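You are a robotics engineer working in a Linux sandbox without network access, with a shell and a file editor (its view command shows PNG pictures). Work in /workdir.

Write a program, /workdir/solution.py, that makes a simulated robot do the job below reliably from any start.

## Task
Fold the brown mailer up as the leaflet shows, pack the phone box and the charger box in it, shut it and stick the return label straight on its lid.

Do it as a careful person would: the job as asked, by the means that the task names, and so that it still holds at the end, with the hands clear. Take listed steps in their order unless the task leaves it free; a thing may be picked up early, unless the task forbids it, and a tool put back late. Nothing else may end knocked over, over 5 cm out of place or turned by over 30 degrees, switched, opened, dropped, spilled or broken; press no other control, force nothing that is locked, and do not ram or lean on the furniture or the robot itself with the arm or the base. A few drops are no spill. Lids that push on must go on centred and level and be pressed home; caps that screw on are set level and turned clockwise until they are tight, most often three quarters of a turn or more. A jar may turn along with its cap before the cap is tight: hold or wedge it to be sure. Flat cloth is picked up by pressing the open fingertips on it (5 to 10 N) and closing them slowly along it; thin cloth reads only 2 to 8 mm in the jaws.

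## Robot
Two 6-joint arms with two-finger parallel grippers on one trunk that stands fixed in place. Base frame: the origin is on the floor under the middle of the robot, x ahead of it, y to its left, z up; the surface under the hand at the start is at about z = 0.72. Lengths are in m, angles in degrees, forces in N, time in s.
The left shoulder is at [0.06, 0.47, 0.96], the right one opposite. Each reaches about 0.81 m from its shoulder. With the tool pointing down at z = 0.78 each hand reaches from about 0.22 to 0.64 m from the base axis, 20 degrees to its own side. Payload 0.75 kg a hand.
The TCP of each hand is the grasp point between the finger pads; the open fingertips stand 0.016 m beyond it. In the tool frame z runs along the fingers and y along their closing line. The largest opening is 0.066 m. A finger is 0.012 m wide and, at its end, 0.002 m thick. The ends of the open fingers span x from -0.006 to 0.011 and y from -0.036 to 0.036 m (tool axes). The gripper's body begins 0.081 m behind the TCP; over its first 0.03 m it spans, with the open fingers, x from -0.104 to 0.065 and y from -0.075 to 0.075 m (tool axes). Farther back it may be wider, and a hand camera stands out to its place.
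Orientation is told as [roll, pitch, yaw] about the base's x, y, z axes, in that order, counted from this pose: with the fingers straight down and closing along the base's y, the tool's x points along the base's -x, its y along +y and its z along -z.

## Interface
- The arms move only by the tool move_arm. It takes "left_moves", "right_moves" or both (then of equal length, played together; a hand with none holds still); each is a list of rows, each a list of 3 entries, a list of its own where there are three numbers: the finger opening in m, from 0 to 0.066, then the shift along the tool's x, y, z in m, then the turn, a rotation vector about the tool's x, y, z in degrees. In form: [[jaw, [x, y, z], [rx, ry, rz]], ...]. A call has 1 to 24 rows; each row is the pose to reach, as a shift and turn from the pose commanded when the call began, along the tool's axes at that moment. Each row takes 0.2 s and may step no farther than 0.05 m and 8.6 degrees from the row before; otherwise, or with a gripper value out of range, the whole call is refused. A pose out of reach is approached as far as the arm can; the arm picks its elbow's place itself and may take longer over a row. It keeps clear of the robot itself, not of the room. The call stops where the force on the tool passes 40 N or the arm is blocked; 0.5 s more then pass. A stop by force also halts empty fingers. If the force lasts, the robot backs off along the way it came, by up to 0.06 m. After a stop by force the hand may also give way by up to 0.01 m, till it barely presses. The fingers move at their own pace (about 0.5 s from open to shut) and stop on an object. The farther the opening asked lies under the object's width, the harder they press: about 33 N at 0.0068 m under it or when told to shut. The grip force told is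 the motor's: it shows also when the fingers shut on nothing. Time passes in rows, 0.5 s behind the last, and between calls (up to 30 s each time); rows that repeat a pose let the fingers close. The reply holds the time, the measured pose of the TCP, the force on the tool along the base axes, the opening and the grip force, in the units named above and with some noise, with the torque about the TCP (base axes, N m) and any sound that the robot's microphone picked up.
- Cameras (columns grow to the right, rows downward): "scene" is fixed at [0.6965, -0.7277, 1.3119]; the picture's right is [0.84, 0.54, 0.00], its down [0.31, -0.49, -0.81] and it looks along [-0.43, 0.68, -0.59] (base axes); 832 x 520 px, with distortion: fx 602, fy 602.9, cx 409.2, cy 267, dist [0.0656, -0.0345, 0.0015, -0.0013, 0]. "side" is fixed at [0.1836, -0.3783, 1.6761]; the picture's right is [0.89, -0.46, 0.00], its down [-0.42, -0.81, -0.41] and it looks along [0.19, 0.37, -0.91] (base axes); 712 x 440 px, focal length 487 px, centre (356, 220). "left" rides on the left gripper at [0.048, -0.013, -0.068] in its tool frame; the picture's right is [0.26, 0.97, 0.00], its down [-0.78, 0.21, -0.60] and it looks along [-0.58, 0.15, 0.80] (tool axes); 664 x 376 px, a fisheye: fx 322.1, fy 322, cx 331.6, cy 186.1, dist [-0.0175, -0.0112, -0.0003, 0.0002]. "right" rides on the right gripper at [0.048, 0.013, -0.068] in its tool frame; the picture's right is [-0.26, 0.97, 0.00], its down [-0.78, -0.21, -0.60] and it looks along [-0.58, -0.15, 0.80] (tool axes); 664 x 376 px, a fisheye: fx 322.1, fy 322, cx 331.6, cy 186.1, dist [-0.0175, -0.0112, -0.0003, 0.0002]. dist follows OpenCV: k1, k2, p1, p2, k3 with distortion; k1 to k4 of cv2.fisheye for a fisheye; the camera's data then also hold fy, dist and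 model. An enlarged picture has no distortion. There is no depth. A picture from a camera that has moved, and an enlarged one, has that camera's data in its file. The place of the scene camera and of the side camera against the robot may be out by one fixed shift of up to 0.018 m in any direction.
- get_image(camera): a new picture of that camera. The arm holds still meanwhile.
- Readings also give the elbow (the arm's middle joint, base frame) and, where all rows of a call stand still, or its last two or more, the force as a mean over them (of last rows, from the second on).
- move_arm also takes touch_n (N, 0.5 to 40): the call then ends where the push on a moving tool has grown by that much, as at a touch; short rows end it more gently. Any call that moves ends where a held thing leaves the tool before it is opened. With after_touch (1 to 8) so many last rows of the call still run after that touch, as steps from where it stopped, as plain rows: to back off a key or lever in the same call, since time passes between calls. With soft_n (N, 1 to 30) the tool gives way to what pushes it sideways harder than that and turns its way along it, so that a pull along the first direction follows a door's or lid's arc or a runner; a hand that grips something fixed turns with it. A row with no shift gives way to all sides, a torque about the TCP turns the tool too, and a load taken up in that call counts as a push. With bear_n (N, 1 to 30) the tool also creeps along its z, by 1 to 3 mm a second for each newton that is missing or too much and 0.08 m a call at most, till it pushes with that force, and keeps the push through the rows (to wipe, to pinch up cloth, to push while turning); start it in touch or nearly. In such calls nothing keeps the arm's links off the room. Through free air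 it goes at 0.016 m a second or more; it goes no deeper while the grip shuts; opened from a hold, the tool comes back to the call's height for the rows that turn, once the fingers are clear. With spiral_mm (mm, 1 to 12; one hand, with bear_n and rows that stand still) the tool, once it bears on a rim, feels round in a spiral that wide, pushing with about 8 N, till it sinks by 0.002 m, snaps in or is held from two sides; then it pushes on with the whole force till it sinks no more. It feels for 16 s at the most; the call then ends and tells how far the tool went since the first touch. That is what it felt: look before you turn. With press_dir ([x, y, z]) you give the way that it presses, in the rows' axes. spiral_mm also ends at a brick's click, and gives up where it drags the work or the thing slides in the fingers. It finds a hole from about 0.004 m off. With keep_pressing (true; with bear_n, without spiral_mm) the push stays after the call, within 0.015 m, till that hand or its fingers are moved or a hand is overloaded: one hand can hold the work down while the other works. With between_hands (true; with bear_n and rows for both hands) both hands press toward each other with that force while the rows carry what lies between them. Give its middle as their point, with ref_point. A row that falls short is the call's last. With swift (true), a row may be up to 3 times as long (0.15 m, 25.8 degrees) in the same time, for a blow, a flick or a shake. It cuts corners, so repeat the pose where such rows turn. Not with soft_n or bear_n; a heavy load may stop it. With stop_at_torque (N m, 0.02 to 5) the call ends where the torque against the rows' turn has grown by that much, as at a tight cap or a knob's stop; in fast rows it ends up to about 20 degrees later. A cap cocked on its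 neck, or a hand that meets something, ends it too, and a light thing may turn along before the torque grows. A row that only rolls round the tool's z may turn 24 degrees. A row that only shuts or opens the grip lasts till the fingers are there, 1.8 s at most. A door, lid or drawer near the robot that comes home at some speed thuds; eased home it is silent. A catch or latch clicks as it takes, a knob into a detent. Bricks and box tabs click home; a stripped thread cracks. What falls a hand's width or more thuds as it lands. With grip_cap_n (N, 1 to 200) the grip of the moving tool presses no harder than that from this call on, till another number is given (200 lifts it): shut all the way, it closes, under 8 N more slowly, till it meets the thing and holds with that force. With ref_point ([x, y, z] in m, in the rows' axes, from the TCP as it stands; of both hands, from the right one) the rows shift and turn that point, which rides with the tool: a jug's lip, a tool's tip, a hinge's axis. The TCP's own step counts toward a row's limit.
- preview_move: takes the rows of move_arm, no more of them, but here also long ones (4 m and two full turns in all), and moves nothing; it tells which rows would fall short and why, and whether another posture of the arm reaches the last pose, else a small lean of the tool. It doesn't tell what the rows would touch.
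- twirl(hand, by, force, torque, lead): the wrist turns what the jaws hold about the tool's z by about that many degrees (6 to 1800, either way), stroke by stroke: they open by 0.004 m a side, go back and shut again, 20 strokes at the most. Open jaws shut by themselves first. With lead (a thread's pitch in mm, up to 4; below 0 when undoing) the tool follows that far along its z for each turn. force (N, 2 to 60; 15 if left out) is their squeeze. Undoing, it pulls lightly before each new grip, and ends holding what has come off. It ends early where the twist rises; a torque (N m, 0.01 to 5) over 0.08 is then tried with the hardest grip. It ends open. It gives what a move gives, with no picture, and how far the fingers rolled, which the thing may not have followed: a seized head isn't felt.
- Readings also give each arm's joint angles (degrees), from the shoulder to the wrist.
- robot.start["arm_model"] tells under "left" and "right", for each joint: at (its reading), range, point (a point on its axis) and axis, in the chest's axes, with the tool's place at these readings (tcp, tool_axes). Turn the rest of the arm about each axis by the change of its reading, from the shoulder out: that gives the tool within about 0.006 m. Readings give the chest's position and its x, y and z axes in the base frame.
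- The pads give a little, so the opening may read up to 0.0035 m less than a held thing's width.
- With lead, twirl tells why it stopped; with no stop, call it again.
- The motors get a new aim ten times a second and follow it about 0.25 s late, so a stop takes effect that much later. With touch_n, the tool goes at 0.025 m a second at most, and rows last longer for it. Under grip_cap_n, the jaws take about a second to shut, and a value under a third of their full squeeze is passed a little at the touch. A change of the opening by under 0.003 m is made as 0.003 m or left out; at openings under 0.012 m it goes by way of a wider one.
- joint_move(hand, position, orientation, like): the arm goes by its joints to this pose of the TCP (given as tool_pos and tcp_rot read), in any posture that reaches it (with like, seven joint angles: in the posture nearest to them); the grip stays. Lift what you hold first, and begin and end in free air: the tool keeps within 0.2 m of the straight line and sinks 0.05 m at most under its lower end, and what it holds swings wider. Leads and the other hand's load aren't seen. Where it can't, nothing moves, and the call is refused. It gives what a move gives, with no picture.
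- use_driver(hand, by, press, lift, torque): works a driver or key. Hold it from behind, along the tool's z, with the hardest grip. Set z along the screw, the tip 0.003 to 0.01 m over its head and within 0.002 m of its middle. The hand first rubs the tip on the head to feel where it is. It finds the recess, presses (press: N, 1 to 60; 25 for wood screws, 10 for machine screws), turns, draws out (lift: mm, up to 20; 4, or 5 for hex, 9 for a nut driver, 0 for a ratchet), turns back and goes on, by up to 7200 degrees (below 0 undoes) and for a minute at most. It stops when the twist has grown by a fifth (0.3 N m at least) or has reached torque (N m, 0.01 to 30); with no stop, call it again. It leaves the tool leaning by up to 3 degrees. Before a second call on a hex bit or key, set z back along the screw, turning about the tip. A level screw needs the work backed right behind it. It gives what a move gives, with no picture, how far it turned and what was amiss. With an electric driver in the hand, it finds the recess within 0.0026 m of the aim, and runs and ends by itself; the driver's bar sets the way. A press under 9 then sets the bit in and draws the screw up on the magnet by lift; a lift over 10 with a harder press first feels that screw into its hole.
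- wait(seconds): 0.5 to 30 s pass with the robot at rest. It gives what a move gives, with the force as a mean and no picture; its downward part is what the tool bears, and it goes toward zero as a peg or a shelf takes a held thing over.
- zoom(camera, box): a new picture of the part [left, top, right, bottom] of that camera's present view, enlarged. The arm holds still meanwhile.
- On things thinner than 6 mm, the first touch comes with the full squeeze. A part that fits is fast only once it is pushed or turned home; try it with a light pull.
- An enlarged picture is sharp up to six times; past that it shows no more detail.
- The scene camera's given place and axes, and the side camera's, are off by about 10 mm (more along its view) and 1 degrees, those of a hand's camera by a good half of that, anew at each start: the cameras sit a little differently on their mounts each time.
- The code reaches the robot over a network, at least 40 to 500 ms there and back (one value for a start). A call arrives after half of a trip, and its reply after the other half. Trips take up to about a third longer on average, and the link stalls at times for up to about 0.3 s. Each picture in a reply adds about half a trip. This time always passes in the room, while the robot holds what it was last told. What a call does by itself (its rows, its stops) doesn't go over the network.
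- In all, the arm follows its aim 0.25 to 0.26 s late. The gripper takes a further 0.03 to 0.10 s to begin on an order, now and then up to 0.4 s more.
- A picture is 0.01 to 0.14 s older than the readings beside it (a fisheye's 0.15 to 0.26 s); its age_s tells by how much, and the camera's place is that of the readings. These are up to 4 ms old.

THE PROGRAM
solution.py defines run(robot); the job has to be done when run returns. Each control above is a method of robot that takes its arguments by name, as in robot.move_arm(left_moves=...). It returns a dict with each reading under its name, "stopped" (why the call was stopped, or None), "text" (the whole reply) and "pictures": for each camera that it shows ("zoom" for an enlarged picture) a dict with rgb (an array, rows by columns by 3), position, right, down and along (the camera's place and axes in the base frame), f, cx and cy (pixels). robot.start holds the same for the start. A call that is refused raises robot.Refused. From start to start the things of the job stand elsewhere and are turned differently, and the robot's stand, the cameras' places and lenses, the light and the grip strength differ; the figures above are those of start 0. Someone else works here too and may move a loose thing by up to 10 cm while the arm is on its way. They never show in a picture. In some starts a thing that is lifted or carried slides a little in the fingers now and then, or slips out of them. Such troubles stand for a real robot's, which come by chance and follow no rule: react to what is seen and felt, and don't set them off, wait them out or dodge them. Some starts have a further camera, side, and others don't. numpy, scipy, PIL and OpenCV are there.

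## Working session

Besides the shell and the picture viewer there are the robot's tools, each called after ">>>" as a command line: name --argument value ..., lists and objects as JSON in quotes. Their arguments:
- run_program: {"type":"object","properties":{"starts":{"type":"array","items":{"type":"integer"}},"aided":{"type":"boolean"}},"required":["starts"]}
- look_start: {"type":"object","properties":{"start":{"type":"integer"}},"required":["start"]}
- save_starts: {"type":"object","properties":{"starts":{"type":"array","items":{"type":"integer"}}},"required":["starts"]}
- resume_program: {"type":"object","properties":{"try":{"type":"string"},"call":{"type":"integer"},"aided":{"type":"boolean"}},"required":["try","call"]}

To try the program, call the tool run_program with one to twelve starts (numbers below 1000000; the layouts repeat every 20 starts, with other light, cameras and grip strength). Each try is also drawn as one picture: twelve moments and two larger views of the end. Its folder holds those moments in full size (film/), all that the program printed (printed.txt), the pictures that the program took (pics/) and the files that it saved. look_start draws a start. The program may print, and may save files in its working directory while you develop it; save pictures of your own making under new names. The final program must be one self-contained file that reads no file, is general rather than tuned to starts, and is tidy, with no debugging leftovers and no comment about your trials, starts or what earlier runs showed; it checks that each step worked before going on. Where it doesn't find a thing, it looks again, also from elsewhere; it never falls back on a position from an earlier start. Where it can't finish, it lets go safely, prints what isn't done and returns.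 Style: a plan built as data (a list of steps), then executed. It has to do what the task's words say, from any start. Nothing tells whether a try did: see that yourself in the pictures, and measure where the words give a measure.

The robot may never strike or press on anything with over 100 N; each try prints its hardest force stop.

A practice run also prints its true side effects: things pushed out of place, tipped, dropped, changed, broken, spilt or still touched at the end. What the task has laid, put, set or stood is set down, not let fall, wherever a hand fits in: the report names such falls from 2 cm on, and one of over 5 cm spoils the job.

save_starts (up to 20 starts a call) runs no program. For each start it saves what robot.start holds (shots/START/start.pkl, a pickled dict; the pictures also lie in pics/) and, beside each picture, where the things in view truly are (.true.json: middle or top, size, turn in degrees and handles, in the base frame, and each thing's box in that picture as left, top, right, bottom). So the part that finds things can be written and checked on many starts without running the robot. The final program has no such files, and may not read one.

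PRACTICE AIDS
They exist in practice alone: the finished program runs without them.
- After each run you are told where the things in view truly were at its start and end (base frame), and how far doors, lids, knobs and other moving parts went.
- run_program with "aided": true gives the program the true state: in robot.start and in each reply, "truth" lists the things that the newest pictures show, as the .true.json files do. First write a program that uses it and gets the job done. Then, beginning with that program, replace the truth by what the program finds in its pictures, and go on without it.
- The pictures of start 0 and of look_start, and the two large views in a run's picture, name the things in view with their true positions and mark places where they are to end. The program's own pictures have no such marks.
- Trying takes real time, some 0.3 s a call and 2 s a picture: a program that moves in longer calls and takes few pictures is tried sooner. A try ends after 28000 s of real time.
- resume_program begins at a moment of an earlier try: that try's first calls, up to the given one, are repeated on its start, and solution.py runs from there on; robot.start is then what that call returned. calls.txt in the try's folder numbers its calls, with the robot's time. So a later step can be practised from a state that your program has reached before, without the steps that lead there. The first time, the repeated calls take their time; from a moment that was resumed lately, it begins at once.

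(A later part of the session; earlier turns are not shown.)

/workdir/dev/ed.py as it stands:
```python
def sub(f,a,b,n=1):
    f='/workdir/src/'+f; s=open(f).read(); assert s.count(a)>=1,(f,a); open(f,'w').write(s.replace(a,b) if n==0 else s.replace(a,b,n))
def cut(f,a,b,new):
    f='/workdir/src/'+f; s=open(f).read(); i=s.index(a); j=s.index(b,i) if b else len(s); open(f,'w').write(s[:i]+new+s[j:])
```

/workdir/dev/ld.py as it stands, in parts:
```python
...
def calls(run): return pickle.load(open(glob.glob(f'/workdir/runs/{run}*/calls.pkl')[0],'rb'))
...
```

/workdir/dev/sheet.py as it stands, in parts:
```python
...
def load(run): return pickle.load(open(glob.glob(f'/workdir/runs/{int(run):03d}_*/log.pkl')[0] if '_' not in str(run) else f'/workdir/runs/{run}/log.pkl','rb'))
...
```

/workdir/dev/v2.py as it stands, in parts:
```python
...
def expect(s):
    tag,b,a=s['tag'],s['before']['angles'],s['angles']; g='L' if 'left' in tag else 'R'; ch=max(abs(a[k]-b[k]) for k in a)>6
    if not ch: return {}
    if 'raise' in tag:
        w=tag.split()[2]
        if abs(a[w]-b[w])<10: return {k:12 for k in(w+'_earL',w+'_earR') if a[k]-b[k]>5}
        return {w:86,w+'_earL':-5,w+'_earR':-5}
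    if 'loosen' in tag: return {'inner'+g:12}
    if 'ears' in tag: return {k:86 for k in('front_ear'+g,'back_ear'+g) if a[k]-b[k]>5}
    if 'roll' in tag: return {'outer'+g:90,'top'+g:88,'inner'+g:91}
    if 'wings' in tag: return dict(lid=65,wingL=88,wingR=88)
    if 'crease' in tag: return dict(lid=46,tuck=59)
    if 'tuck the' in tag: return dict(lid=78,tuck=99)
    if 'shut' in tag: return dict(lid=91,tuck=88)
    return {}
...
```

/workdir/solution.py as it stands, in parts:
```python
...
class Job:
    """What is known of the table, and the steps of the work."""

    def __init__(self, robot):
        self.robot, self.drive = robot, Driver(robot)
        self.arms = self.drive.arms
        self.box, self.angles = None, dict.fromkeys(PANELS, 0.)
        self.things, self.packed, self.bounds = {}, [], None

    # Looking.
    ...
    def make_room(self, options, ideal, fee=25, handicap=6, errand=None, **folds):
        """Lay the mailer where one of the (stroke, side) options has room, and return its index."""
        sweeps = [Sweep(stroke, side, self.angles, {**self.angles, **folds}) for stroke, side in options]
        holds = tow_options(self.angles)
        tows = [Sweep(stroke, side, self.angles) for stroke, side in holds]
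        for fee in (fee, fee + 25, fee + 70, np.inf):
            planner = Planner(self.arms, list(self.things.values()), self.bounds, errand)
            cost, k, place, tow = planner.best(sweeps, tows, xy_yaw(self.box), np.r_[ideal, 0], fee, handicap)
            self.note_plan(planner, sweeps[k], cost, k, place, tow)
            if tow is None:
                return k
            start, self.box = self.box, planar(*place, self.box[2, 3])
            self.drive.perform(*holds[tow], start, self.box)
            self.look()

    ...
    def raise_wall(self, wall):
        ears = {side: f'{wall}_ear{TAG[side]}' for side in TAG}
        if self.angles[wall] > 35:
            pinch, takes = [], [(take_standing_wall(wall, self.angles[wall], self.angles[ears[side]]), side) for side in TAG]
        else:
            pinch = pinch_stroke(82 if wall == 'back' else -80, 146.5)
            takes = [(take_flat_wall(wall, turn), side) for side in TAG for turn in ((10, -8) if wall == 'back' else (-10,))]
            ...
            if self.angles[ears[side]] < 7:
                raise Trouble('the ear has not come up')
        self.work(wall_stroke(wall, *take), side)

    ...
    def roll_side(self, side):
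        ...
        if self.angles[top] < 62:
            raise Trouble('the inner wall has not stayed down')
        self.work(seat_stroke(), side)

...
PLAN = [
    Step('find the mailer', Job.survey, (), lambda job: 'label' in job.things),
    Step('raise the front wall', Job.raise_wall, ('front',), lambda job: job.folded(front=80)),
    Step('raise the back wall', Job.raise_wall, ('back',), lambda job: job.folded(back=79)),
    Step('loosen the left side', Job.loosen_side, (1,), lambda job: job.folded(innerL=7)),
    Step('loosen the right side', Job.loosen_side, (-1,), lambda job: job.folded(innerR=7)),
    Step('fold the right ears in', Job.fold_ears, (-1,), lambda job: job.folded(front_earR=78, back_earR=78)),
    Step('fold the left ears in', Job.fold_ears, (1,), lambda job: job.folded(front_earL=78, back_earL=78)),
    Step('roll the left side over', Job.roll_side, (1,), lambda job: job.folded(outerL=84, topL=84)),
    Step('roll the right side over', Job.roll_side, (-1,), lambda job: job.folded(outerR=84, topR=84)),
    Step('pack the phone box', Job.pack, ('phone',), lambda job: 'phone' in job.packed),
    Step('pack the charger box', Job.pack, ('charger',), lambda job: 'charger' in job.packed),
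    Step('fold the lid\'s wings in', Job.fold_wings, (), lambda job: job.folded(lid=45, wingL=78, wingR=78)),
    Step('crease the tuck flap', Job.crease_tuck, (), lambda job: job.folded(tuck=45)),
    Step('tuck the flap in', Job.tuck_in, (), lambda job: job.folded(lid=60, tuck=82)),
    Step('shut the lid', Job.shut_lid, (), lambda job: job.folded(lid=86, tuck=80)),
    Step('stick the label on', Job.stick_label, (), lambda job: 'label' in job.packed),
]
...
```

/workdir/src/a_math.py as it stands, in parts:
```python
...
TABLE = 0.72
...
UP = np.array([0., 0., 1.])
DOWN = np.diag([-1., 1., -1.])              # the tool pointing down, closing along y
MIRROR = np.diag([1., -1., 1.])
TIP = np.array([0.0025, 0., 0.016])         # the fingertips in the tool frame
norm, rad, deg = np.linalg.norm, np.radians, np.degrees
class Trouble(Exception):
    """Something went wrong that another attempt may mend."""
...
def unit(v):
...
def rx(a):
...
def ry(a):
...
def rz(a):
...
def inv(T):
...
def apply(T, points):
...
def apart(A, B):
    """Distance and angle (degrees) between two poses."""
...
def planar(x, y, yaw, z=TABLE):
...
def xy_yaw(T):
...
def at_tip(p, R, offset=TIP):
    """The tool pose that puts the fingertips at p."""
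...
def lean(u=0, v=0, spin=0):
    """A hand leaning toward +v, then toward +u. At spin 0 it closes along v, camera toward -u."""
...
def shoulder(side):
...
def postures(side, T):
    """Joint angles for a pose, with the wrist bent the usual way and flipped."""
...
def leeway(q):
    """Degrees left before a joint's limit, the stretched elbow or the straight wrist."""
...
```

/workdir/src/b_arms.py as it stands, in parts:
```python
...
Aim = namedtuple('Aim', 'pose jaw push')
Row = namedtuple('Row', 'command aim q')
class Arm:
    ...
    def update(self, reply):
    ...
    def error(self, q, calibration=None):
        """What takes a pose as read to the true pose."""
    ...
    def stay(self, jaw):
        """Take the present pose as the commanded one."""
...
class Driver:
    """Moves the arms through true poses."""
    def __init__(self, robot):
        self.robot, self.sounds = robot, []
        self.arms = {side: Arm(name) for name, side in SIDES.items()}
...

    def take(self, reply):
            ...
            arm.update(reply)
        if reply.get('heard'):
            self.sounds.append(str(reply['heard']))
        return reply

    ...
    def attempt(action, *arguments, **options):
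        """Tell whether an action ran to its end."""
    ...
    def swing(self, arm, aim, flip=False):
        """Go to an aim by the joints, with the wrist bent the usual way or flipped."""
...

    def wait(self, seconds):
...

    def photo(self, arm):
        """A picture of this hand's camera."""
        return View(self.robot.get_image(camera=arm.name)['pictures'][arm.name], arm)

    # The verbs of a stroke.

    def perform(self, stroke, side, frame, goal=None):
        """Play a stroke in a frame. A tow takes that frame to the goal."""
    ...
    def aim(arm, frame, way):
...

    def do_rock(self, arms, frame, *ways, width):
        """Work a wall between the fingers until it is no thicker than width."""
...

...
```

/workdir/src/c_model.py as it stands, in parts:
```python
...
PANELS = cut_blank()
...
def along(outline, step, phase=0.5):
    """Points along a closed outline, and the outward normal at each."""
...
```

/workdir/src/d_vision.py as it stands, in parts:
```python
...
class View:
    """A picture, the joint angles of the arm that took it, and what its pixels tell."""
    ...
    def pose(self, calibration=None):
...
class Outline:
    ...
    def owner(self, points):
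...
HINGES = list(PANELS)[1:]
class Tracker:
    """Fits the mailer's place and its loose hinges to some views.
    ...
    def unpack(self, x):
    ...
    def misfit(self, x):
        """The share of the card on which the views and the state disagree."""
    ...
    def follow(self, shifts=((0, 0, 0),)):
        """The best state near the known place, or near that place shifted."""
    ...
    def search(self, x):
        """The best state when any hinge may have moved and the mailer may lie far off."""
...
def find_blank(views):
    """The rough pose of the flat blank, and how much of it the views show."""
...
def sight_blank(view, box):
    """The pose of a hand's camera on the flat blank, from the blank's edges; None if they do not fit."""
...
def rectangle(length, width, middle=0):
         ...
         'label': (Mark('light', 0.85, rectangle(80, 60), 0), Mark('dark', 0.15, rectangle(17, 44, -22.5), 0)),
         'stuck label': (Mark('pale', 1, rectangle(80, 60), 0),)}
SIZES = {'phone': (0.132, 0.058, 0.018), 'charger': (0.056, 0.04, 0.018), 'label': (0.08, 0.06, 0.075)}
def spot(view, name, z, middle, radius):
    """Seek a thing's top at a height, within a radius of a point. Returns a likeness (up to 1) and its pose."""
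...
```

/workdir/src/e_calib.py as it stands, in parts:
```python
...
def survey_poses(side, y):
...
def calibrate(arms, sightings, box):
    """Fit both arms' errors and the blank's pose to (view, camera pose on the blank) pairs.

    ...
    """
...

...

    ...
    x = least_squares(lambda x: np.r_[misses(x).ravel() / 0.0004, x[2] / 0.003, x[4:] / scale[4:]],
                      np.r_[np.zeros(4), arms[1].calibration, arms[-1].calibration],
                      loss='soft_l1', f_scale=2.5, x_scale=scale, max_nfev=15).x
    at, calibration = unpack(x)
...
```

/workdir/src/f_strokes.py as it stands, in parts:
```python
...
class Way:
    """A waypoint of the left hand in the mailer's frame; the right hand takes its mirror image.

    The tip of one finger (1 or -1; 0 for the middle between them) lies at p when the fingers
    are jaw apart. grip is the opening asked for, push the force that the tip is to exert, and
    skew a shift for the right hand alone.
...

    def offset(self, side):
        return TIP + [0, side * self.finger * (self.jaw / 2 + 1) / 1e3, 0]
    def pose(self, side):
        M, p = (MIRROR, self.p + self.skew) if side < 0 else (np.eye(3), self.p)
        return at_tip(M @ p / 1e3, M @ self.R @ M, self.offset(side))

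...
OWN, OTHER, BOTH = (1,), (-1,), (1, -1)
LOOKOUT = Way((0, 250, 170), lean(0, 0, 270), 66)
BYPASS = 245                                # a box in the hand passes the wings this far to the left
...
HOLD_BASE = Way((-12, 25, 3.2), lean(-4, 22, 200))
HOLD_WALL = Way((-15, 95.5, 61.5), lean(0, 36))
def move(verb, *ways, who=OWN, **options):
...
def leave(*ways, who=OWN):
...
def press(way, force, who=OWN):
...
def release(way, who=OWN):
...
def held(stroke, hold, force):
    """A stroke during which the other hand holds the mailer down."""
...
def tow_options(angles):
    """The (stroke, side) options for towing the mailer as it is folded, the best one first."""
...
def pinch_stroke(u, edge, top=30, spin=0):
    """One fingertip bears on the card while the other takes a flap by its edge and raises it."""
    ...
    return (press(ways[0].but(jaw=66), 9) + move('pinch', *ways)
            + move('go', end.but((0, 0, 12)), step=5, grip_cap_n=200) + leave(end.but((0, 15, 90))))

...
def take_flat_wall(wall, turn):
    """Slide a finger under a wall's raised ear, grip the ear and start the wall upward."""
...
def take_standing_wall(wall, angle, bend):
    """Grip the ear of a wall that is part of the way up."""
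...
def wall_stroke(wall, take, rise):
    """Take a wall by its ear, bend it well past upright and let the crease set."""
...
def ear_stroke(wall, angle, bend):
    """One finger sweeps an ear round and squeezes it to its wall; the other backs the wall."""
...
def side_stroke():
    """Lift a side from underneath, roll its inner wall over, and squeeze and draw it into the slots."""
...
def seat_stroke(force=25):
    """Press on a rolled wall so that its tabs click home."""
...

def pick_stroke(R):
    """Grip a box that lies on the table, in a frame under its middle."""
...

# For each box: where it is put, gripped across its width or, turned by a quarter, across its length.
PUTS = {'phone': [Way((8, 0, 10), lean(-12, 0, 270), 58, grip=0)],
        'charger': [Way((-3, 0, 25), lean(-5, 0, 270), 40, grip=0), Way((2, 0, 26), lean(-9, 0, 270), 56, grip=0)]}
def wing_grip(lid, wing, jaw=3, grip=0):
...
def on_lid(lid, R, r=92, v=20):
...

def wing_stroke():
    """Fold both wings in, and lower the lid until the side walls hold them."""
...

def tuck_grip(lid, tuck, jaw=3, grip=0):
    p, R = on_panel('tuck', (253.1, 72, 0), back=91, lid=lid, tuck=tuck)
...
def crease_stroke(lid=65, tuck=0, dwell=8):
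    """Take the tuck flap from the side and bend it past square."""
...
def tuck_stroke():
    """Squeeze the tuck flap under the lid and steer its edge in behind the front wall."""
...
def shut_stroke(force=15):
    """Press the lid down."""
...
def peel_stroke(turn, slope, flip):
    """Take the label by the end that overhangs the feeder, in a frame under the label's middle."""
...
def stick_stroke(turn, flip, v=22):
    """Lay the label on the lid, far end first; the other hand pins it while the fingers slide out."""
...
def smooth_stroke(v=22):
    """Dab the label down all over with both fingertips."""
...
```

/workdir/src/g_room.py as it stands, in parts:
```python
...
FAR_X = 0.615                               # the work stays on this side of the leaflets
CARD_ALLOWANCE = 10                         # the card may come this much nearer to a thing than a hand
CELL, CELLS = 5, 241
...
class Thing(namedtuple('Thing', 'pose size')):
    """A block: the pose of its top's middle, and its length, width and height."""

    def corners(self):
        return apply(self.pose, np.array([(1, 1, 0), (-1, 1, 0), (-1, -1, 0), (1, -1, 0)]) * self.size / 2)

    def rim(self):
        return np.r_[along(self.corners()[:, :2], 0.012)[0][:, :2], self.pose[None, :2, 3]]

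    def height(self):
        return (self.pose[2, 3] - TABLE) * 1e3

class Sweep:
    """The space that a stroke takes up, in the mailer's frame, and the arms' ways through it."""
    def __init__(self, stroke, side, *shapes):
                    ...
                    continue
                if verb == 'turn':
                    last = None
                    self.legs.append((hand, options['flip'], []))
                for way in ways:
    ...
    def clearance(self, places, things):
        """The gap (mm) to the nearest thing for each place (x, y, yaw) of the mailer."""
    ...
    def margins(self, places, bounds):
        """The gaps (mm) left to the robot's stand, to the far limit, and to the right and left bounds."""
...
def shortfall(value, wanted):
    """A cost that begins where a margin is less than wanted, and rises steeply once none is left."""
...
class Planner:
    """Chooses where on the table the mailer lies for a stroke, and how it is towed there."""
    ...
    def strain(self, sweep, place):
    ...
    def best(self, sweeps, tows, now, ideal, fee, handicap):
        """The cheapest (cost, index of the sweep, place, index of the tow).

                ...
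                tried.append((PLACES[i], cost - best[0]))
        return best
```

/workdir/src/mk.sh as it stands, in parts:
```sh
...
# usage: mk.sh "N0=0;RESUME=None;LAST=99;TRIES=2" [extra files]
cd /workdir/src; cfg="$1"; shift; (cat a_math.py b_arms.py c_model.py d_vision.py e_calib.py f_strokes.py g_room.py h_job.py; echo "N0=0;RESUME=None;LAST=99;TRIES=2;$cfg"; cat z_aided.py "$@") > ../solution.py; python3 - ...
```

```bash
cd /workdir/src; cp h_job.py ../dev/h_job_old.py; cp z_aided.py ../dev/z_aided_old.py; cat > h_job.py <<'E'
# ---------------------------------------------------------------- the job

TAG = {1: 'L', -1: 'R'}
ROLLED = {'outer': 89.5, 'top': 90, 'inner': 89.5, 'front_ear': 89.5, 'back_ear': 89.5}
PACKED_TOP = {'phone': 0.021, 'charger': 0.039}
LID_TOP = 0.061
SURE = 0.7                                  # the likeness from which a thing counts as seen
SEARCH = ((0.45, 0.25), (0.33, 0.33), (0.56, 0.3), (0.54, 0.1), (0.3, 0.12), (0.42, -0.05))
Grasp = namedtuple('Grasp', 'cost frame pitch R put')


class Job:
    """What is known of the table, and the steps of the work."""

    def __init__(self, robot):
        self.robot, self.drive = robot, Driver(robot)
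        self.arms = self.drive.arms
        self.box, self.angles, self.locked = planar(0.31, 0, 0), dict.fromkeys(HINGES, 0.), set()
        self.things, self.bounds, self.achieved = {}, None, set()

    # Looking.

    def lookout(self, side, rise=0):
        x, y, yaw = xy_yaw(self.box)
        frame = planar(np.clip(x, 0.31, 0.44), np.clip(y, -0.16, 0.16), np.clip(yaw, -0.2, 0.2))
        self.drive.perform(move('turn', LOOKOUT.but((0, 0, rise)), flip=False), side, frame)

    def both_views(self):
        for side in TAG:
            self.lookout(side)
        return self.drive.photos(*self.arms.values())

    def look(self, **expected):
        """See where the mailer and the loose boxes lie and how the mailer is folded. Returns the views."""
        free = [name for name in HINGES if name not in self.locked]
        expected = {name: angle for name, angle in expected.items() if name in free}
        for _ in range(3):
            views, before = self.both_views(), self.box
            tracker = Tracker(views, self.box, self.angles, expected,
                              [name for name in free if name in expected or abs(self.angles[name]) > 3])
            x = tracker.follow()
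            if tracker.misfit(x) > 0.015:
                box, angles = tracker.unpack(x)
                tracker = Tracker(views, self.box, self.angles, expected, free)
                x = tracker.search(np.r_[xy_yaw(box), [angles[name] for name in free]])
            self.box, angles = tracker.unpack(x)
            if tracker.misfit(x) < 0.05:
                self.angles = angles
                if apart(self.box, before)[0] < 0.04:
                    self.notice(views)
                    return views
        raise Trouble('the mailer does not look as it should')

    def note(self, name, T):
        self.things[name] = Thing(T, SIZES[name])
        if name == 'label':
            self.things['feeder'] = Thing(T @ pose([0.043, 0, 0]), (0.118, 0.12, 0.075))

    def notice(self, views):
        """Keep track of the boxes that are still to be packed."""
        for name in PACKED_TOP.keys() - self.achieved:
            likeness, T = best_spot(views, name, TABLE + SIZES[name][2], (0.45, 0.25), 0.3)
            if likeness > SURE and not self.inside(T):
                self.note(name, T)

    def inside(self, T):
        return (np.abs((inv(self.box) @ T)[:2, 3]) < (0.05, 0.085)).all()

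    def peer(self, side, point, z):
        """A view of a point from high above."""
        out = (np.r_[point, 0] - shoulder(side)) * (1, 1, 0)
        height = TABLE + 0.235 - z
        tips = shoulder(side) * (1, 1, 0) + unit(out) * np.clip(norm(out) - 0.6 * height, 0.2, 0.47) + (z + height) * UP
        arm = self.arms[side]
        self.drive.swing(arm, Aim(at_tip(tips, rz(np.arctan2(out[1], out[0])) @ DOWN), 0.066, np.zeros(3)))
        return self.drive.photos(arm)[0]

    def find(self, name):
        """Look for a thing where it was last seen, and then all over its side of the table."""
        side, z = -1 if name == 'label' else 1, TABLE + SIZES[name][2]
        hints = [self.things[name].pose[:2, 3]] if name in self.things else []
        self.lookout(side, 65)
        for hint in hints + [np.multiply(point, (1, side)) for point in SEARCH]:
            for _ in range(2):
                likeness, T = spot(self.peer(side, hint, z), name, z, hint, 0.22)
                if likeness < SURE or self.inside(T):
                    break
                if norm(T[:2, 3] - hint) < 0.03:
                    self.note(name, T)
                    return self.lookout(side, 65)
                hint = T[:2, 3]
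        self.lookout(side, 65)
        raise Trouble(f'the {name} is not to be seen')

    # Making room and working.

    def make_room(self, options, ideal, fee=25, handicap=6, errand=None, **folds):
        """Lay the mailer where one of the (stroke, side) options has room, and return its index."""
        sweeps = [Sweep(stroke, side, self.angles, {**self.angles, **folds}) for stroke, side in options]
        holds = tow_options(self.angles)
        tows = [Sweep(stroke, side, self.angles) for stroke, side in holds]
        for fee in (fee, fee + 25, fee + 70, np.inf):
            planner = Planner(self.arms, list(self.things.values()), self.bounds, errand)
            k, place, tow = planner.best(sweeps, tows, xy_yaw(self.box), np.r_[ideal, 0], fee, handicap)
            if tow is None:
                return k
            goal = planar(*place, self.box[2, 3])
            self.drive.perform(*holds[tow], self.box, goal)
            self.box = goal
            self.look()

    def work(self, stroke, side, **expected):
        """Play a stroke, and look at what it has done."""
        self.expected = expected
        self.drive.perform(stroke, side, self.box)
        return self.look(**expected)

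    def folded(self, **least):
        return all(self.angles[name] >= angle for name, angle in least.items())

    def rolled(self, side):
        outer, top, inner = (self.angles[name + TAG[side]] for name in ('outer', 'top', 'inner'))
        return outer > 80 and top + inner > 155

    def back_off(self, let_go=True):
        """Draw both hands out of the work."""
        for arm in sorted(self.arms.values(), key=lambda arm: norm(arm.row.aim.push)):
            for _ in range(3):
                T, jaw, arm.trim = arm.pose(), arm.row.aim.jaw, np.zeros(6)
                if apply(T, TIP)[2] > TABLE + 0.11:
                    break
                if let_go and arm.grip > 3 and arm.width > 0.001:
                    jaw = min(0.066, arm.width + 0.012)
                back = pose(-0.05 * T[:3, 2]) @ T
                above = pose(UP * max(0, TABLE + 0.14 - apply(back, TIP)[2])) @ back
                for poses, options in (([pose(0.002 * UP) @ T], {'hold': 2, 'grip_cap_n': 200}), ([back, above], {})):
                    aims = [Aim(X, jaw, np.zeros(3)) for X in poses]
                    self.drive.attempt(self.drive.move, {arm: aims}, step=15, **options)

    # The steps.

    def survey(self):
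        """Find the flat blank, and calibrate the arms and their cameras on it."""
        scene = View(self.robot.get_image(camera='scene')['pictures']['scene'])
        self.box, share = find_blank([scene, *self.drive.photos(*self.arms.values())])
        if share < 0.4:
            self.box = planar(0.31, 0, 0)
            self.box, share = find_blank([scene, *self.both_views()])
        sightings = []
        self.lookout(-1)
        for side, arm in self.arms.items():
            for T in survey_poses(side, self.box[1, 3]):
                self.drive.move({arm: [Aim(T, 0.066, np.zeros(3))]}, step=45, turn=8)
                view = self.drive.photos(arm)[0]
                if (seen := sight_blank(view, self.box)) is not None:
                    sightings.append((view, seen))
            self.lookout(side)
        if min(sum(view.arm is arm for view, _ in sightings) for arm in self.arms.values()) < 5:
            raise Trouble('the blank is not where it was first seen')
        self.box, misses = calibrate(self.arms, sightings, self.box)
        fitted = self.box
        for arm in self.arms.values():
            arm.stay(0.066)
        self.look()
        if np.percentile(misses, 80) > 0.002 or apart(fitted, self.box)[0] > 0.004:
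            raise Trouble('the views of the blank do not agree')
        self.achieved.add('survey')

    def find_things(self):
        for name in SIZES.keys() - self.things.keys():
            self.find(name)
        self.bounds = RIGHT_Y, max(self.box[1, 3] + 0.22, *(thing.rim()[:, 1].max() for thing in self.things.values()))

    def raise_wall(self, wall):
        ears = {side: f'{wall}_ear{TAG[side]}' for side in TAG}
        if self.angles[wall] > 35:
            pinch = []
            takes = [(take_standing_wall(wall, self.angles[wall], self.angles[ears[side]]), side) for side in TAG]
        else:
            pinch = pinch_stroke(82 if wall == 'back' else -80, 146.5)
            turns = (10, -8) if wall == 'back' else (-10,)
            takes = [(take_flat_wall(wall, turn), side) for side in TAG for turn in turns]
        options = [(pinch + wall_stroke(wall, *take), side) for take, side in takes]
        take, side = takes[self.make_room(options, (0.32, 0.04), **{wall: 150})]
        if pinch:
            self.work(pinch, side, **{ears[side]: 12})
            if self.angles[ears[side]] < 6:
                raise Trouble('the ear has not come up')
        self.work(wall_stroke(wall, *take), side, **{wall: 86, ears[side]: -3, ears[-side]: -10})

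    def loosen_side(self, side):
        stroke = pinch_stroke(-20, 220.2, 36, 180)
        self.make_room([(stroke, side)], (0.35, 0.04 * side))
        self.work(stroke, side, **{'inner' + TAG[side]: 11})

    def fold_ears(self, side):
        def stroke(walls):
            sweeps = (ear_stroke(wall, self.angles[wall], self.angles[ears[wall]]) for wall in walls)
            return held(sum(sweeps, []), HOLD_BASE, 22)

        ears = {wall: f'{wall}_ear{TAG[side]}' for wall in ('back', 'front')}
        walls = [wall for wall, ear in ears.items() if self.angles[ear] < 76]
        choices = [(walls, side_stroke() + seat_stroke())] * (side > 0) + [(walls, []), (walls[:1], [])]
        options = [(stroke(walls) + ahead, side) for walls, ahead in choices]
        walls = choices[self.make_room(options, (0.355, 0.03 * side), handicap=35)][0]
        self.work(stroke(walls), side, **{ears[wall]: 86 for wall in walls})

    def roll_side(self, side):
        tag, clicks = TAG[side], self.drive.clicks
        rolled = {name + tag: angle for name, angle in ROLLED.items()}
        if not self.rolled(side):
            if not self.folded(**{'front_ear' + tag: 60, 'back_ear' + tag: 60}):
                self.fold_ears(side)
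            roll = held(side_stroke(), HOLD_BASE, 20)
            self.make_room([(roll + seat_stroke(), side)], (0.355, 0.03 * side), 70 if side > 0 else 25)
            self.work(roll, side, **rolled)
        for force in (25, 32):
            if not self.rolled(side):
                raise Trouble('the inner wall has not stayed down')
            self.work(seat_stroke(force), side, **rolled)
            if self.drive.clicks >= clicks + 2:
                break
        if self.rolled(side):
            if self.locked:
                rolled.update(front=89.3, back=89.3)
            self.angles.update(rolled)
            self.locked.update(rolled)

    def grasps(self, name):
        """Ways to take a box, leaning as far as reach demands."""
        x, y, yaw = xy_yaw(self.things[name].pose)
        out = unit([x, y, 0] - shoulder(1) * [1, 1, 0])
        azimuth, to_read = np.arctan2(out[1], out[0]), inv(self.arms[1].error(self.arms[1].q))
        for quarter, put in enumerate(PUTS[name]):
            frame = planar(x, y, azimuth + (yaw + (quarter + 1) * np.pi / 2 - azimuth) % np.pi - np.pi / 2)
            toward = np.sign(frame[:3, :3].T @ np.cross(out, UP))
            for pitch, roll in product(range(0, 36, 4), (0, 4, 8)):
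                R = ry(rad(pitch) * toward[1]) @ rx(rad(roll) * toward[0]) @ DOWN
                spare = min(leeway(postures(1, to_read @ frame @ way.pose(1))[0]) for way in pick_ways(R))
                yield Grasp(4 * shortfall(spare, 5) + 0.5 * pitch + roll + 6 * quarter, frame, pitch * toward[1], R, put)

    def grasp(self, name):
        return min(self.grasps(name), key=lambda grasp: grasp.cost)

    def bypass(self, grasp):
        """The waypoint, in a grasp's frame, by which the hand keeps clear of the mailer's wing."""
        above, to_box = pick_ways(grasp.R)[0], inv(self.box) @ grasp.frame
        return above.but(to_box[1, :3] * max(0, BYPASS - apply(to_box, above.p / 1e3)[1] * 1e3))

    def sight_box(self, name):
        """Bring the left hand over a box, and return the grasp for where it lies now."""
        grasp = self.grasp(name)
        beside, above = self.bypass(grasp), pick_ways(grasp.R)[0]
        self.drive.perform(move('turn', beside, flip=False) + move('go', above), 1, grasp.frame)
        likeness, T = spot(self.drive.photos(self.arms[1])[0], name, TABLE + SIZES[name][2], grasp.frame[:2, 3], 0.06)
        if likeness < 0.6 or apart(T, self.things[name].pose)[0] > 0.02:
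            self.drive.perform(move('go', beside), 1, grasp.frame)
            self.find(name)
            raise Trouble(f'the {name} box has moved')
        self.note(name, T)
        return self.grasp(name)

    def is_packed(self, name, views):
        likeness, T = best_spot(views, name, self.box[2, 3] + PACKED_TOP[name], self.box[:2, 3], 0.1)
        return likeness > (0.5 if name == 'phone' else 0.65) and self.inside(T)

    def pack(self, name):
        if not self.is_packed(name, self.look()):
            grasp = self.grasp(name)
            errand = apply(grasp.frame, Sweep(pick_stroke(grasp.R, grasp.put.jaw), 1).points / 1e3)
            self.make_room([(put_stroke(grasp.put) + wing_stroke(), 1)], (0.36, 0.03), errand=errand)
            grasp = self.sight_box(name)
            beside = self.bypass(grasp)
            self.drive.perform(pick_stroke(grasp.R, grasp.put.jaw) + move('go', beside.but(grip=0)), 1, grasp.frame)
            put = grasp.put.but(R=grasp.put.R @ ry(-rad(grasp.pitch)))
            try:
                self.drive.perform(put_stroke(put), 1, self.box)
            except Trouble:
                if self.arms[1].width > 0.03 and self.arms[1].grip > 5:
                    self.back_off(let_go=False)
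                    self.drive.perform(move('go', put.but(p=np.array([-30., BYPASS, 130]))), 1, self.box)
                    self.drive.perform(return_stroke(grasp.R, beside), 1, grasp.frame)
                raise
            if not self.is_packed(name, self.look()) and self.drive.attempt(self.find, name):
                raise Trouble(f'the {name} box lies outside the mailer')
        self.achieved.add(name)
        del self.things[name]

    def fold_wings(self):
        self.make_room([(wing_stroke(), 1)], (0.36, 0.02))
        stroke = wing_stroke(*(self.angles[name] for name in ('lid', 'wingL', 'wingR')))
        self.work(stroke, 1, lid=65, wingL=88, wingR=88)

    def crease_tuck(self):
        def stroke():
            return crease_stroke(self.angles['lid'], self.angles['tuck'])

        self.make_room([(held(stroke() + tuck_stroke(), HOLD_WALL, 22), 1)], (0.36, 0.03))
        self.work(held(stroke(), HOLD_WALL, 22), 1, lid=46, tuck=59)

    def tuck_in(self):
        if self.angles['lid'] > 54:
            self.crease_tuck()
        self.work(held(tuck_stroke(), HOLD_WALL, 22), 1, lid=78, tuck=99)

    def shut_lid(self):
        self.work(shut_stroke(), 1, lid=91, tuck=88)

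    def label_skew(self, views):
        """The angle (degrees) by which the label lies askew on the lid; None if it is not there."""
        likeness, T = best_spot(views, 'stuck label', self.box[2, 3] + LID_TOP, self.box[:2, 3], 0.08)
        return (deg(xy_yaw(inv(self.box) @ T)[2]) + 90) % 180 - 90 if likeness > 0.55 else None

    def lay_label(self):
        def cost(turn, slope, flip):
            sweep = Sweep(peel_stroke(turn, slope, flip), -1)
            return (3 * shortfall(sweep.margins(place[None], self.bounds)[0, 0], 8) + planner.strain(sweep, place)
                    + 3 * shortfall(sweep.points[:, 2].min(), 30) + 0.3 * turn + abs(slope - 22))

        self.find('label')
        place, planner = xy_yaw(self.things['label'].pose), Planner(self.arms, [], self.bounds)
        grasp = min(product(range(0, 91, 15), (16, 22, 28, 34), (False, True)), key=lambda key: cost(*key))
        errand = apply(planar(*place), Sweep(peel_stroke(*grasp), -1).points / 1e3)
        options = [stick_stroke(grasp[0], flip) for flip in (False, True)]
        k = self.make_room([(stroke + smooth_stroke(), -1) for stroke in options], (0.39, 0.), errand=errand)
        self.drive.perform(peel_stroke(*grasp), -1, planar(*place))
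        return self.work(options[k], -1)

    def stick_label(self):
        if self.label_skew(self.look()) is None and self.label_skew(self.lay_label()) is None:
            raise Trouble('the label is not on the lid')
        skew = self.label_skew(self.work(smooth_stroke(), -1))
        if skew is None:
            raise Trouble('the label has not stayed on the lid')
        if abs(skew) > 5:
            print(f'The label lies {abs(skew):.0f} degrees askew.')
        self.achieved.add('label')

    def carry_out(self, step):
        """Try a step until it is done, and tell whether it is."""
        for _ in range(step.tries):
            if step.done(self):
                break
            self.expected = {}
            try:
                step.act(self, *step.arguments)
            except (Trouble, self.robot.Refused) as trouble:
                print(f'While trying to {step.title}: {trouble}')
                self.back_off()
                if 'survey' in self.achieved:
                    self.drive.attempt(self.look, **self.expected)
        return step.done(self)


Step = namedtuple('Step', 'title act arguments done tries', defaults=(5,))
PLAN = [
    Step('find the mailer', Job.survey, (), lambda job: 'survey' in job.achieved),
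    Step('find the boxes and the label', Job.find_things, (), lambda job: job.bounds is not None, 2),
    Step('raise the front wall', Job.raise_wall, ('front',), lambda job: job.folded(front=79)),
    Step('raise the back wall', Job.raise_wall, ('back',), lambda job: job.folded(back=78)),
    Step('loosen the left side', Job.loosen_side, (1,), lambda job: job.folded(innerL=6)),
    Step('loosen the right side', Job.loosen_side, (-1,), lambda job: job.folded(innerR=6)),
    Step('fold the right ears in', Job.fold_ears, (-1,), lambda job: job.folded(front_earR=76, back_earR=76), 6),
    Step('fold the left ears in', Job.fold_ears, (1,), lambda job: job.folded(front_earL=76, back_earL=76), 6),
    Step('roll the left side over', Job.roll_side, (1,), lambda job: 'topL' in job.locked),
    Step('roll the right side over', Job.roll_side, (-1,), lambda job: 'topR' in job.locked),
    Step('pack the phone box', Job.pack, ('phone',), lambda job: 'phone' in job.achieved, 6),
    Step('pack the charger box', Job.pack, ('charger',), lambda job: 'charger' in job.achieved, 6),
    Step('fold the wings in', Job.fold_wings, (), lambda job: job.folded(lid=45, wingL=76, wingR=76)),
    Step('crease the tuck flap', Job.crease_tuck, (), lambda job: job.folded(tuck=45)),
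    Step('tuck the flap in', Job.tuck_in, (), lambda job: job.folded(lid=67, tuck=80)),
    Step('shut the lid', Job.shut_lid, (), lambda job: job.folded(lid=86, tuck=60), 3),
    Step('stick the label on', Job.stick_label, (), lambda job: 'label' in job.achieved, 3),
]


def run(robot):
    job = Job(robot)
    for k, step in enumerate(PLAN):
        if not job.carry_out(step):
            job.back_off()
            print('Not done: ' + '; '.join(step.title for step in PLAN[k:]) + '.')
            return
    print('The mailer is folded, packed, shut and labelled.')
E
python3 - <<'E'
exec(open('/workdir/dev/ed.py').read())
sub('h_job.py',"self.things, self.bounds, self.achieved = {}, None, set()","self.things, self.bounds, self.achieved, self.expected = {}, None, set(), {}")
sub('b_arms.py',"self.robot, self.sounds = robot, []","self.robot, self.clicks = robot, 0")
sub('b_arms.py',"""        if reply.get('heard'):
            self.sounds.append(str(reply['heard']))
""","""        self.clicks += str(reply.get('heard')).count('click')
""")
cut('b_arms.py','    def photo(self','    # The verbs','''    def photos(self, *arms):
        """Views of these hands' cameras, once the arms have come to rest."""
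        self.wait(0.6)
        return [View(self.robot.get_image(camera=arm.name)['pictures'][arm.name], arm) for arm in arms]

''')
sub('b_arms.py','    def do_rock','''    def do_arrive(self, arms, _, within):
        for arm in arms:
            if norm(apply(arm.pose(), TIP) - apply(arm.row.aim.pose, TIP)) * 1e3 > within:
                raise Trouble(f'something is in the {arm.name} hand\\'s way')

    def do_rock''')
cut('f_strokes.py','    are jaw apart. grip','    def offset','''    are jaw apart. grip is the opening asked for, and push the force that the tip is to exert.
    """

    def __init__(self, p, R, jaw=0, finger=0, grip=None, push=(0, 0, 0)):
        self.p, self.R, self.jaw, self.finger = np.array(p, float), R, jaw, finger
        self.grip, self.push = jaw if grip is None else grip, push

    def but(self, shift=(0, 0, 0), back=0, jaw=None, **changes):
        """The same waypoint without its push, shifted, drawn back along the fingers or otherwise changed."""
        way = Way(self.p + shift - back * self.R[:, 2], self.R, self.jaw, self.finger, self.grip)
        if jaw is not None:
            way.jaw = way.grip = jaw
        vars(way).update(changes)
        return way

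''')
sub('f_strokes.py','''        M, p = (MIRROR, self.p + self.skew) if side < 0 else (np.eye(3), self.p)
        return at_tip(M @ p / 1e3,''','''        M = np.diag([1., side, 1.])
        return at_tip(M @ self.p / 1e3,''')
sub('a_math.py',"MIRROR = np.diag([1., -1., 1.])\n","")
cut('f_strokes.py','def pick_stroke','# For each box','''def pick_ways(R):
    """In a frame under a box's middle: where the hand's camera sees the box, and where the hand grips it."""
    return Way(18 * UP - R @ (-47, 0, 99), R, 66), Way((0, 0, 4 + 33 * abs(R[2, 1])), R, 66)


def holding(width):
    return move('feel', least=width - 6, most=width + 4)


def pick_stroke(R, width):
    """Grip a box that lies on the table, and lift it."""
    above, way = pick_ways(R)
    return (move('go', above, way.but((0, 0, 30)), step=20, hold=1) + move('settle') + move('go', way, step=8, hold=1)
            + move('arrive', within=11) + move('settle') + move('go', way.but(grip=0), hold=4) + holding(width)
            + move('go', way.but((0, 0, 30), grip=0), above.but(grip=0), step=15, hold=1) + holding(width))


def return_stroke(R, beside):
    """Set the box in the hand back where it was taken from."""
    above, way = pick_ways(R)
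    return (move('turn', beside.but(grip=0), flip=False) + move('go', above.but(grip=0), way.but((0, 0, 30), grip=0))
            + move('go', way.but((0, 0, 2), grip=0), step=6, hold=1) + move('go', way, hold=3)
            + move('go', way.but((0, 0, 30)), above, beside))


def put_stroke(way):
    """Set the box in the hand down inside the mailer."""
    beside, above = (way.but(p=np.array(p, float)) for p in ((-30, BYPASS, 110), (-20, 0, 110)))
    opening = way.jaw + 6
    free = way.but(jaw=opening)
    return (move('turn', beside, flip=False) + holding(way.jaw) + move('go', above, way.but(back=65), step=15, hold=1)
            + move('arrive', within=14) + move('settle') + holding(way.jaw)
            + move('go', way.but(back=12), step=8, hold=1) + move('arrive', within=14) + move('settle')
            + move('go', way, step=3, hold=1) + move('go', free, hold=3) + move('go', free.but(back=60), step=10)
            + move('go', above.but(jaw=opening), beside.but(jaw=opening), step=30) + move('relax'))


''')
cut('f_strokes.py','def wing_stroke','def tuck_grip','''def wing_stroke(lid=0, left=0, right=0):
    """Fold both wings in, and lower the lid until the side walls hold them."""
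    off, downward = wing_grip(48, 93, 16, 16), [on_lid(a, lean(8, 28, 270)) for a in (48, 58, 68, 78, 88)]

    def take(who, wing):
        open_ = wing_grip(lid, wing, 50, 50)
        return (move('turn', open_.but((0, 25, 0), back=90), who=who, flip=False)
                + move('go', open_.but(back=30), open_, who=who, step=15, hold=1) + move('settle', who=who)
                + move('go', wing_grip(lid, wing), who=who, hold=5) + move('feel', who=who, least=0.5, most=6))

    def let_go(who):
        return (move('go', off, who=who, hold=2) + move('go', off.but(back=25), who=who, step=10)
                + move('go', off.but((0, 25, 50), back=25), who=who, step=20) + move('relax', who=who))

    inward = [wing_grip(0, a) for a in range(16, 97, 16) if a > min(left, right, 90)]
    return (take(OWN, left) + take(OTHER, right) + move('go', *inward, who=BOTH, step=8, turn=6, hold=1)
            + move('go', *[wing_grip(a, 96) for a in range(8, 49, 8)], who=BOTH, step=8, turn=4, hold=2)
            + let_go(OWN) + move('go', downward[0].but((5, 90, 60)), downward[0].but((15, 0, 15)), step=20, hold=1)
            + move('go', downward[0], step=6, hold=1) + let_go(OTHER)
            + move('go', off.but((0, 110, 60), back=25), who=OTHER) + press(HOLD_WALL, 15, OTHER)
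            + move('go', *downward[1:], downward[-1].but(push=(0, 0, -4)), step=6, hold=2) + move('dwell', seconds=5)
            + move('go', downward[3], downward[1], step=8) + leave(downward[1].but((0, 10, 60)))
            + release(HOLD_WALL, OTHER))


''')
sub('g_room.py',"CARD_ALLOWANCE =","RIGHT_Y = -0.27                             # and on this side of the bench's right part\nCARD_ALLOWANCE =")
sub('g_room.py',"""                if verb == 'turn':
                    last = None
                    self.legs.append((hand, options['flip'], []))""","""                if verb == 'turn' or not self.legs:
                    last = None
                    self.legs.append((hand, options.get('flip', False), []))""")
sub('g_room.py','The cheapest (cost, index of the sweep, place, index of the tow).','The cheapest (index of the sweep, place, index of the tow, if any).')
sub('g_room.py',"        return best\n","        return best[1:]\n")
cut('g_room.py',"    def corners(self)","    def height","""    def rim(self):
        outline = apply(self.pose, along(rectangle(*self.size[:2]), 0.012, 0)[0])
        return np.r_[outline, self.pose[None, :3, 3]][:, :2]

""")
s=open('/workdir/src/d_vision.py').read().rstrip('\n')+'''


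def best_spot(views, *arguments):
    return max((spot(view, *arguments) for view in views), key=lambda found: found[0])


'''
open('/workdir/src/d_vision.py','w').write(s)
sub('e_calib.py',"np.r_[np.zeros(4), arms[1].calibration, arms[-1].calibration],\n                      loss","np.zeros(len(scale)), loss")
E
cat > z_aided.py <<'E'
# ---- development harness (logging only)
import pickle, glob, time, traceback, builtins
np.set_printoptions(precision=3,suppress=True,linewidth=170)
_trace=open('trace.txt','w')
def print(*a):
    line=' '.join(map(str,a)); _trace.write(line+'\n'); _trace.flush()
    if globals().get('LOUD') or line.startswith(('FAILED','DONE','real','ERROR','While','The label')): builtins.print(line[:200])
SHORT={'front wall':'front','back wall':'back','lid':'lid','tuck flap':'tuck'}
for w,s,g in(('left','L',1),('right','R',-1)):
    for a,k in(('front ear','front_ear'),('back ear','back_ear'),('lid wing','wing'),('outer wall','outer'),('wall top','top'),('inner wall','inner')): SHORT[w+' '+a]=k+s
class Spy:
    def __init__(s,robot): s.r=robot; s.Refused=robot.Refused; s.start=robot.start; s.truth={}; s.now={}; s.n=0; s.t=0; s.log=[]; s.calls=[]; s.seen(robot.start); s.told={}; s.tag=''
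    def seen(s,r):
        s.t=r.get('time',s.t); now={SHORT.get(t['name'].replace('brown mailer ',''),t['name']):t for t in r.get('truth',[])}; s.now.update(now); s.truth.update(now)
        odd=[l for l in r['text'].split('\n') if l.startswith(('stopped','heard')) or 'short' in l and 'joints allow' not in l]
        if odd: print('   !',round(s.t),re.sub(r'\(the readings.*|; the commanded.*|stopped in |the force on the tool passed its limit|, approached as far as the arm can','',' '.join(odd))[:130])
    def __getattr__(s,name):
        def call(**kw):
            r=getattr(s.r,name)(**kw); s.n+=1; s.seen(r)
            if 'left_tool_pos' in r: s.last=r; s.calls.append((s.n,name,s.tag,kw,{k:v for k,v in r.items() if k not in('pictures','truth')}))
            return r
        return call
    def angles(s): return {k:v['now'] for k,v in s.now.items() if k in PANELS}
def wrap(owner,name):
    def deco(f):
        old=owner[name] if isinstance(owner,dict) else getattr(owner,name); new=lambda *a,**k:f(old,*a,**k)
        owner.__setitem__(name,new) if isinstance(owner,dict) else setattr(owner,name,new)
    return deco
@wrap(Driver,'photos')
def _(old,self,*arms):
    s=self.robot; s.now={}; V=old(self,*arms)
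    for v in V: s.log.append(dict(c=v.camera,side=v.arm.side,q=v.q,cal=v.arm.calibration,T=v.pose(),width=v.arm.width,tag=s.tag,truth=dict(s.truth),now=list(s.now),t=s.t,hand=v.arm.pose(),other=self.arms[-v.arm.side].pose()))
    return V
_m=[0]
@wrap(Tracker,'misfit')
def _(old,self,x): _m[0]=old(self,x); return _m[0]
@wrap(Tracker,'search')
def _(old,self,x): print(f'    search (misfit {_m[0]:.3f})'); return old(self,x)
@wrap(Job,'look')
def _(old,self,**ex):
    s=self.robot; before=dict(box=self.box,angles=dict(self.angles),expected=ex,locked=set(self.locked))
    try: return old(self,**ex)
    finally:
        for e in s.log[-2:]: e.update(look=True,before=before,box=self.box,angles=dict(self.angles))
        D=inv(before['box'])@self.box; A={k:v for k,v in self.angles.items() if abs(v-s.told.get(k,0))>3.5}; s.told.update(A); T=s.angles()
        print(f'  {s.t:.0f}s #{len(s.log)-2}',' '.join(f'{k}={v:.0f}' for k,v in A.items()),'| moved',(D[:2,3]*1e3).round().astype(int),int(deg(xy_yaw(D)[2]).round()),f'm{_m[0]*100:.1f}'*int(_m[0]>0.005),*[f'{k}!{T[k]:.0f}' for k in T if abs(T[k]-self.angles[k])>7])
@wrap(Planner,'best')
def _(old,self,sweeps,*a):
    k,place,tow=old(self,sweeps,*a); w=sweeps[k]
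    print(f'  plan {self.cost(w,place,a[2]):.0f} opt{k} {place[:2]} {deg(place[2]):.0f} tow={tow} gap {w.clearance(place[None],self.things)[0]:.0f} margin {w.margins(place[None],self.bounds).min():.0f} lee {w.leeway(place,self.arms):.0f}'); return k,place,tow
@wrap(globals(),'calibrate')
def _(old,*a): r=old(*a); print('  misses',(r[1]*1e3).round(1)); return r
@wrap(globals(),'find_blank')
def _(old,*a): r=old(*a); print('  blank',xy_yaw(r[0]),f'{r[1]:.2f}'); return r
@wrap(globals(),'best_spot')
def _(old,views,name,z,middle,radius):
    r=old(views,name,z,middle,radius)
    if radius<0.2 and r[1] is not None: print(f'    in box: {name} {r[0]:.2f}',((r[1][:2,3]-middle)*1e3).round(),deg(xy_yaw(r[1])[2]).round(1))
    return r
@wrap(Job,'note')
def _(old,self,name,T):
    if name not in self.things or apart(T,self.things[name].pose)[0]>0.012: print('    seen',name,T[:2,3],deg(xy_yaw(T)[2]).round())
    old(self,name,T)
@wrap(Job,'sight_box')
def _(old,self,name): g=old(self,name); print('    grasp',round(g.cost),g.pitch,g.put.jaw); return g
@wrap(Job,'label_skew')
def _(old,self,v): r=old(self,v); print('    skew',r); return r
@wrap(Job,'back_off')
def _(old,self,*a,**k):
    tb=sys.exc_info()[2]
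    if tb: print('    at',[(f.name,f.lineno) for f in traceback.extract_tb(tb)][1:4],f'call {self.robot.n} t {self.robot.t:.0f} #{len(self.robot.log)}'); self.drive.photos(*self.arms.values())
    old(self,*a,**k)
import sys
def checkpoint(job,i):
    s=job.robot; st=dict(i=i,cal={k:a.calibration for k,a in job.arms.items()},rows={k:tuple([a.row.command,tuple(a.row.aim),a.row.q,a.trailing,a.trim]) for k,a in job.arms.items()},things={k:tuple(t) for k,t in job.things.items()},told=s.told,
        job={k:v for k,v in vars(job).items() if k not in('robot','drive','arms','things')},t=s.t,n=s.n)
    pickle.dump(st,open(f'ck{i:02d}.pkl','wb'))
def restore(job,path):
    st=pickle.load(open(path,'rb')); s=job.robot; vars(job).update(st['job']); s.told=st['told']; job.things={k:Thing(*t) for k,t in st['things'].items()}
    for k,a in job.arms.items(): a.calibration=st['cal'][k]; c,aim,q,a.trailing,a.trim=st['rows'][k]; a.row=Row(c,Aim(*aim),q)
    s.n+=st['n']; return st['i']
def run(robot):
    s=Spy(robot); job=Job(s); first=0; t0=time.time()
    try:
        if RESUME: first=restore(job,glob.glob(f'/workdir/runs/{RESUME[0]}*/ck{RESUME[1]:02d}.pkl')[0])
        if 'PREP' in globals(): first=PREP(job) or first
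        for i,step in list(enumerate(PLAN))[first:LAST+1]:
            checkpoint(job,i); print(f'{i} {step.title} @{s.n}'); s.tag=step.title
            if not job.carry_out(step._replace(tries=min(step.tries,TRIES))): print('FAILED',step.title); job.back_off(); break
        else: checkpoint(job,min(LAST+1,len(PLAN))); print('DONE @',s.n)
    except Exception as e: print('ERROR',repr(e),[(f.name,f.lineno) for f in traceback.extract_tb(e.__traceback__)])
    print('real',round(time.time()-t0)); pickle.dump(s.log,open('log.pkl','wb')); pickle.dump(s.calls,open('calls.pkl','wb'))

TRACE=globals().get('TRACE')
if TRACE:
    _go=Driver.do_go; _last={}
    def traced(self,arms,frame,*ways,**o):
        s=self.robot; mode=TRACE(s,arms,ways,o)
        if not mode: return _go(self,arms,frame,*ways,**o)
        for k,w in enumerate(ways):
            try: _go(self,arms,frame,w,**{**o,'hold':o.get('hold',0) if k==len(ways)-1 else 0})
            finally:
                if mode>1: self.photos(*[arms[0],self.arms[-arms[0].side]][:mode-1])
                A={k:v for k,v in s.angles().items() if abs(v-_last.setdefault(k,v))>1.5}; _last.update(A); out=''
                for a in arms:
                    tip=apply(inv(frame)@a.pose(),w.offset(a.side))*1e3*[1,a.side,1]; F=frame[:3,:3].T@s.last[a.name+'_contact_force']*[1,a.side,1]
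                    out+=f' {a.name[0]} d{(tip-w.p).round().astype(int)} F{F.round().astype(int)} w{a.width*1e3:.1f}/{a.grip:.0f}'
                print(f'#{len(s.log)-1} {w.p.round().astype(int)}{out}',' '.join(f'{k}={v:.1f}' for k,v in A.items()))
    Driver.do_go=traced
if globals().get('LABELPICS',1):
    @wrap(Driver,'do_settle')
    def _(old,self,arms,frame):
        old(self,arms,frame)
        if 'label' in self.robot.tag and arms[0].side<0 and arms[0].width<0.002: self.photos(*self.arms.values())
E
./mk.sh "TRIES=4"; cd /workdir; python3 - <<'E'
exec(open('/workdir/dev/ld.py').read())
for n in range(20):
    st=pickle.load(open(f'shots/{n}/start.pkl','rb')); P=st['pictures']; B,sh=find_blank([View(P[k]) for k in('scene','left','right')])
    T={}
    for f in glob.glob(f'shots/{n}/pics/*.true.json'):
        d=json.load(open(f)); d=d if isinstance(d,list) else next(v for v in d.values() if isinstance(v,list)); T.update({t['name']:t for t in d})
    m=T['brown mailer']; print(n,f'{sh:.2f}',((B[:2,3]-m['centre'][:2])*1e3).round(),round(deg(xy_yaw(B)[2])-m['yaw']-90),end=' | ')
E
```

```text
0 0.72 [10. -3.] -1 | 1 0.76 [8. 1.] -1 | 2 0.61 [ 11. -29.] -2 | 3 0.71 [-37. -29.] 1 | 4 0.65 [-8.  4.] 0 | 5 0.70 [ 39. -15.] 9 | 6 0.85 [-14.  10.] 1 | 7 0.84 [ 21. -11.] 1 | 8 0.82 [ 7. -9.] 1 | 9 0.87 [-20.   9.] -1 | 10 0.84 [ 13. -20.] 3 | 11 0.90 [ 7. -5.] 0 | 12 0.79 [-18.  -7.] -1 | 13 0.74 [22. 10.] 3 | 14 0.81 [10. -2.] 1 | 15 0.85 [18. -6.] -2 | 16 0.91 [18. -1.] 0 | 17 0.81 [17. 14.] -4 | 18 0.80 [4. 3.] -5 | 19 0.80 [-2. 24.] -1 | 
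```

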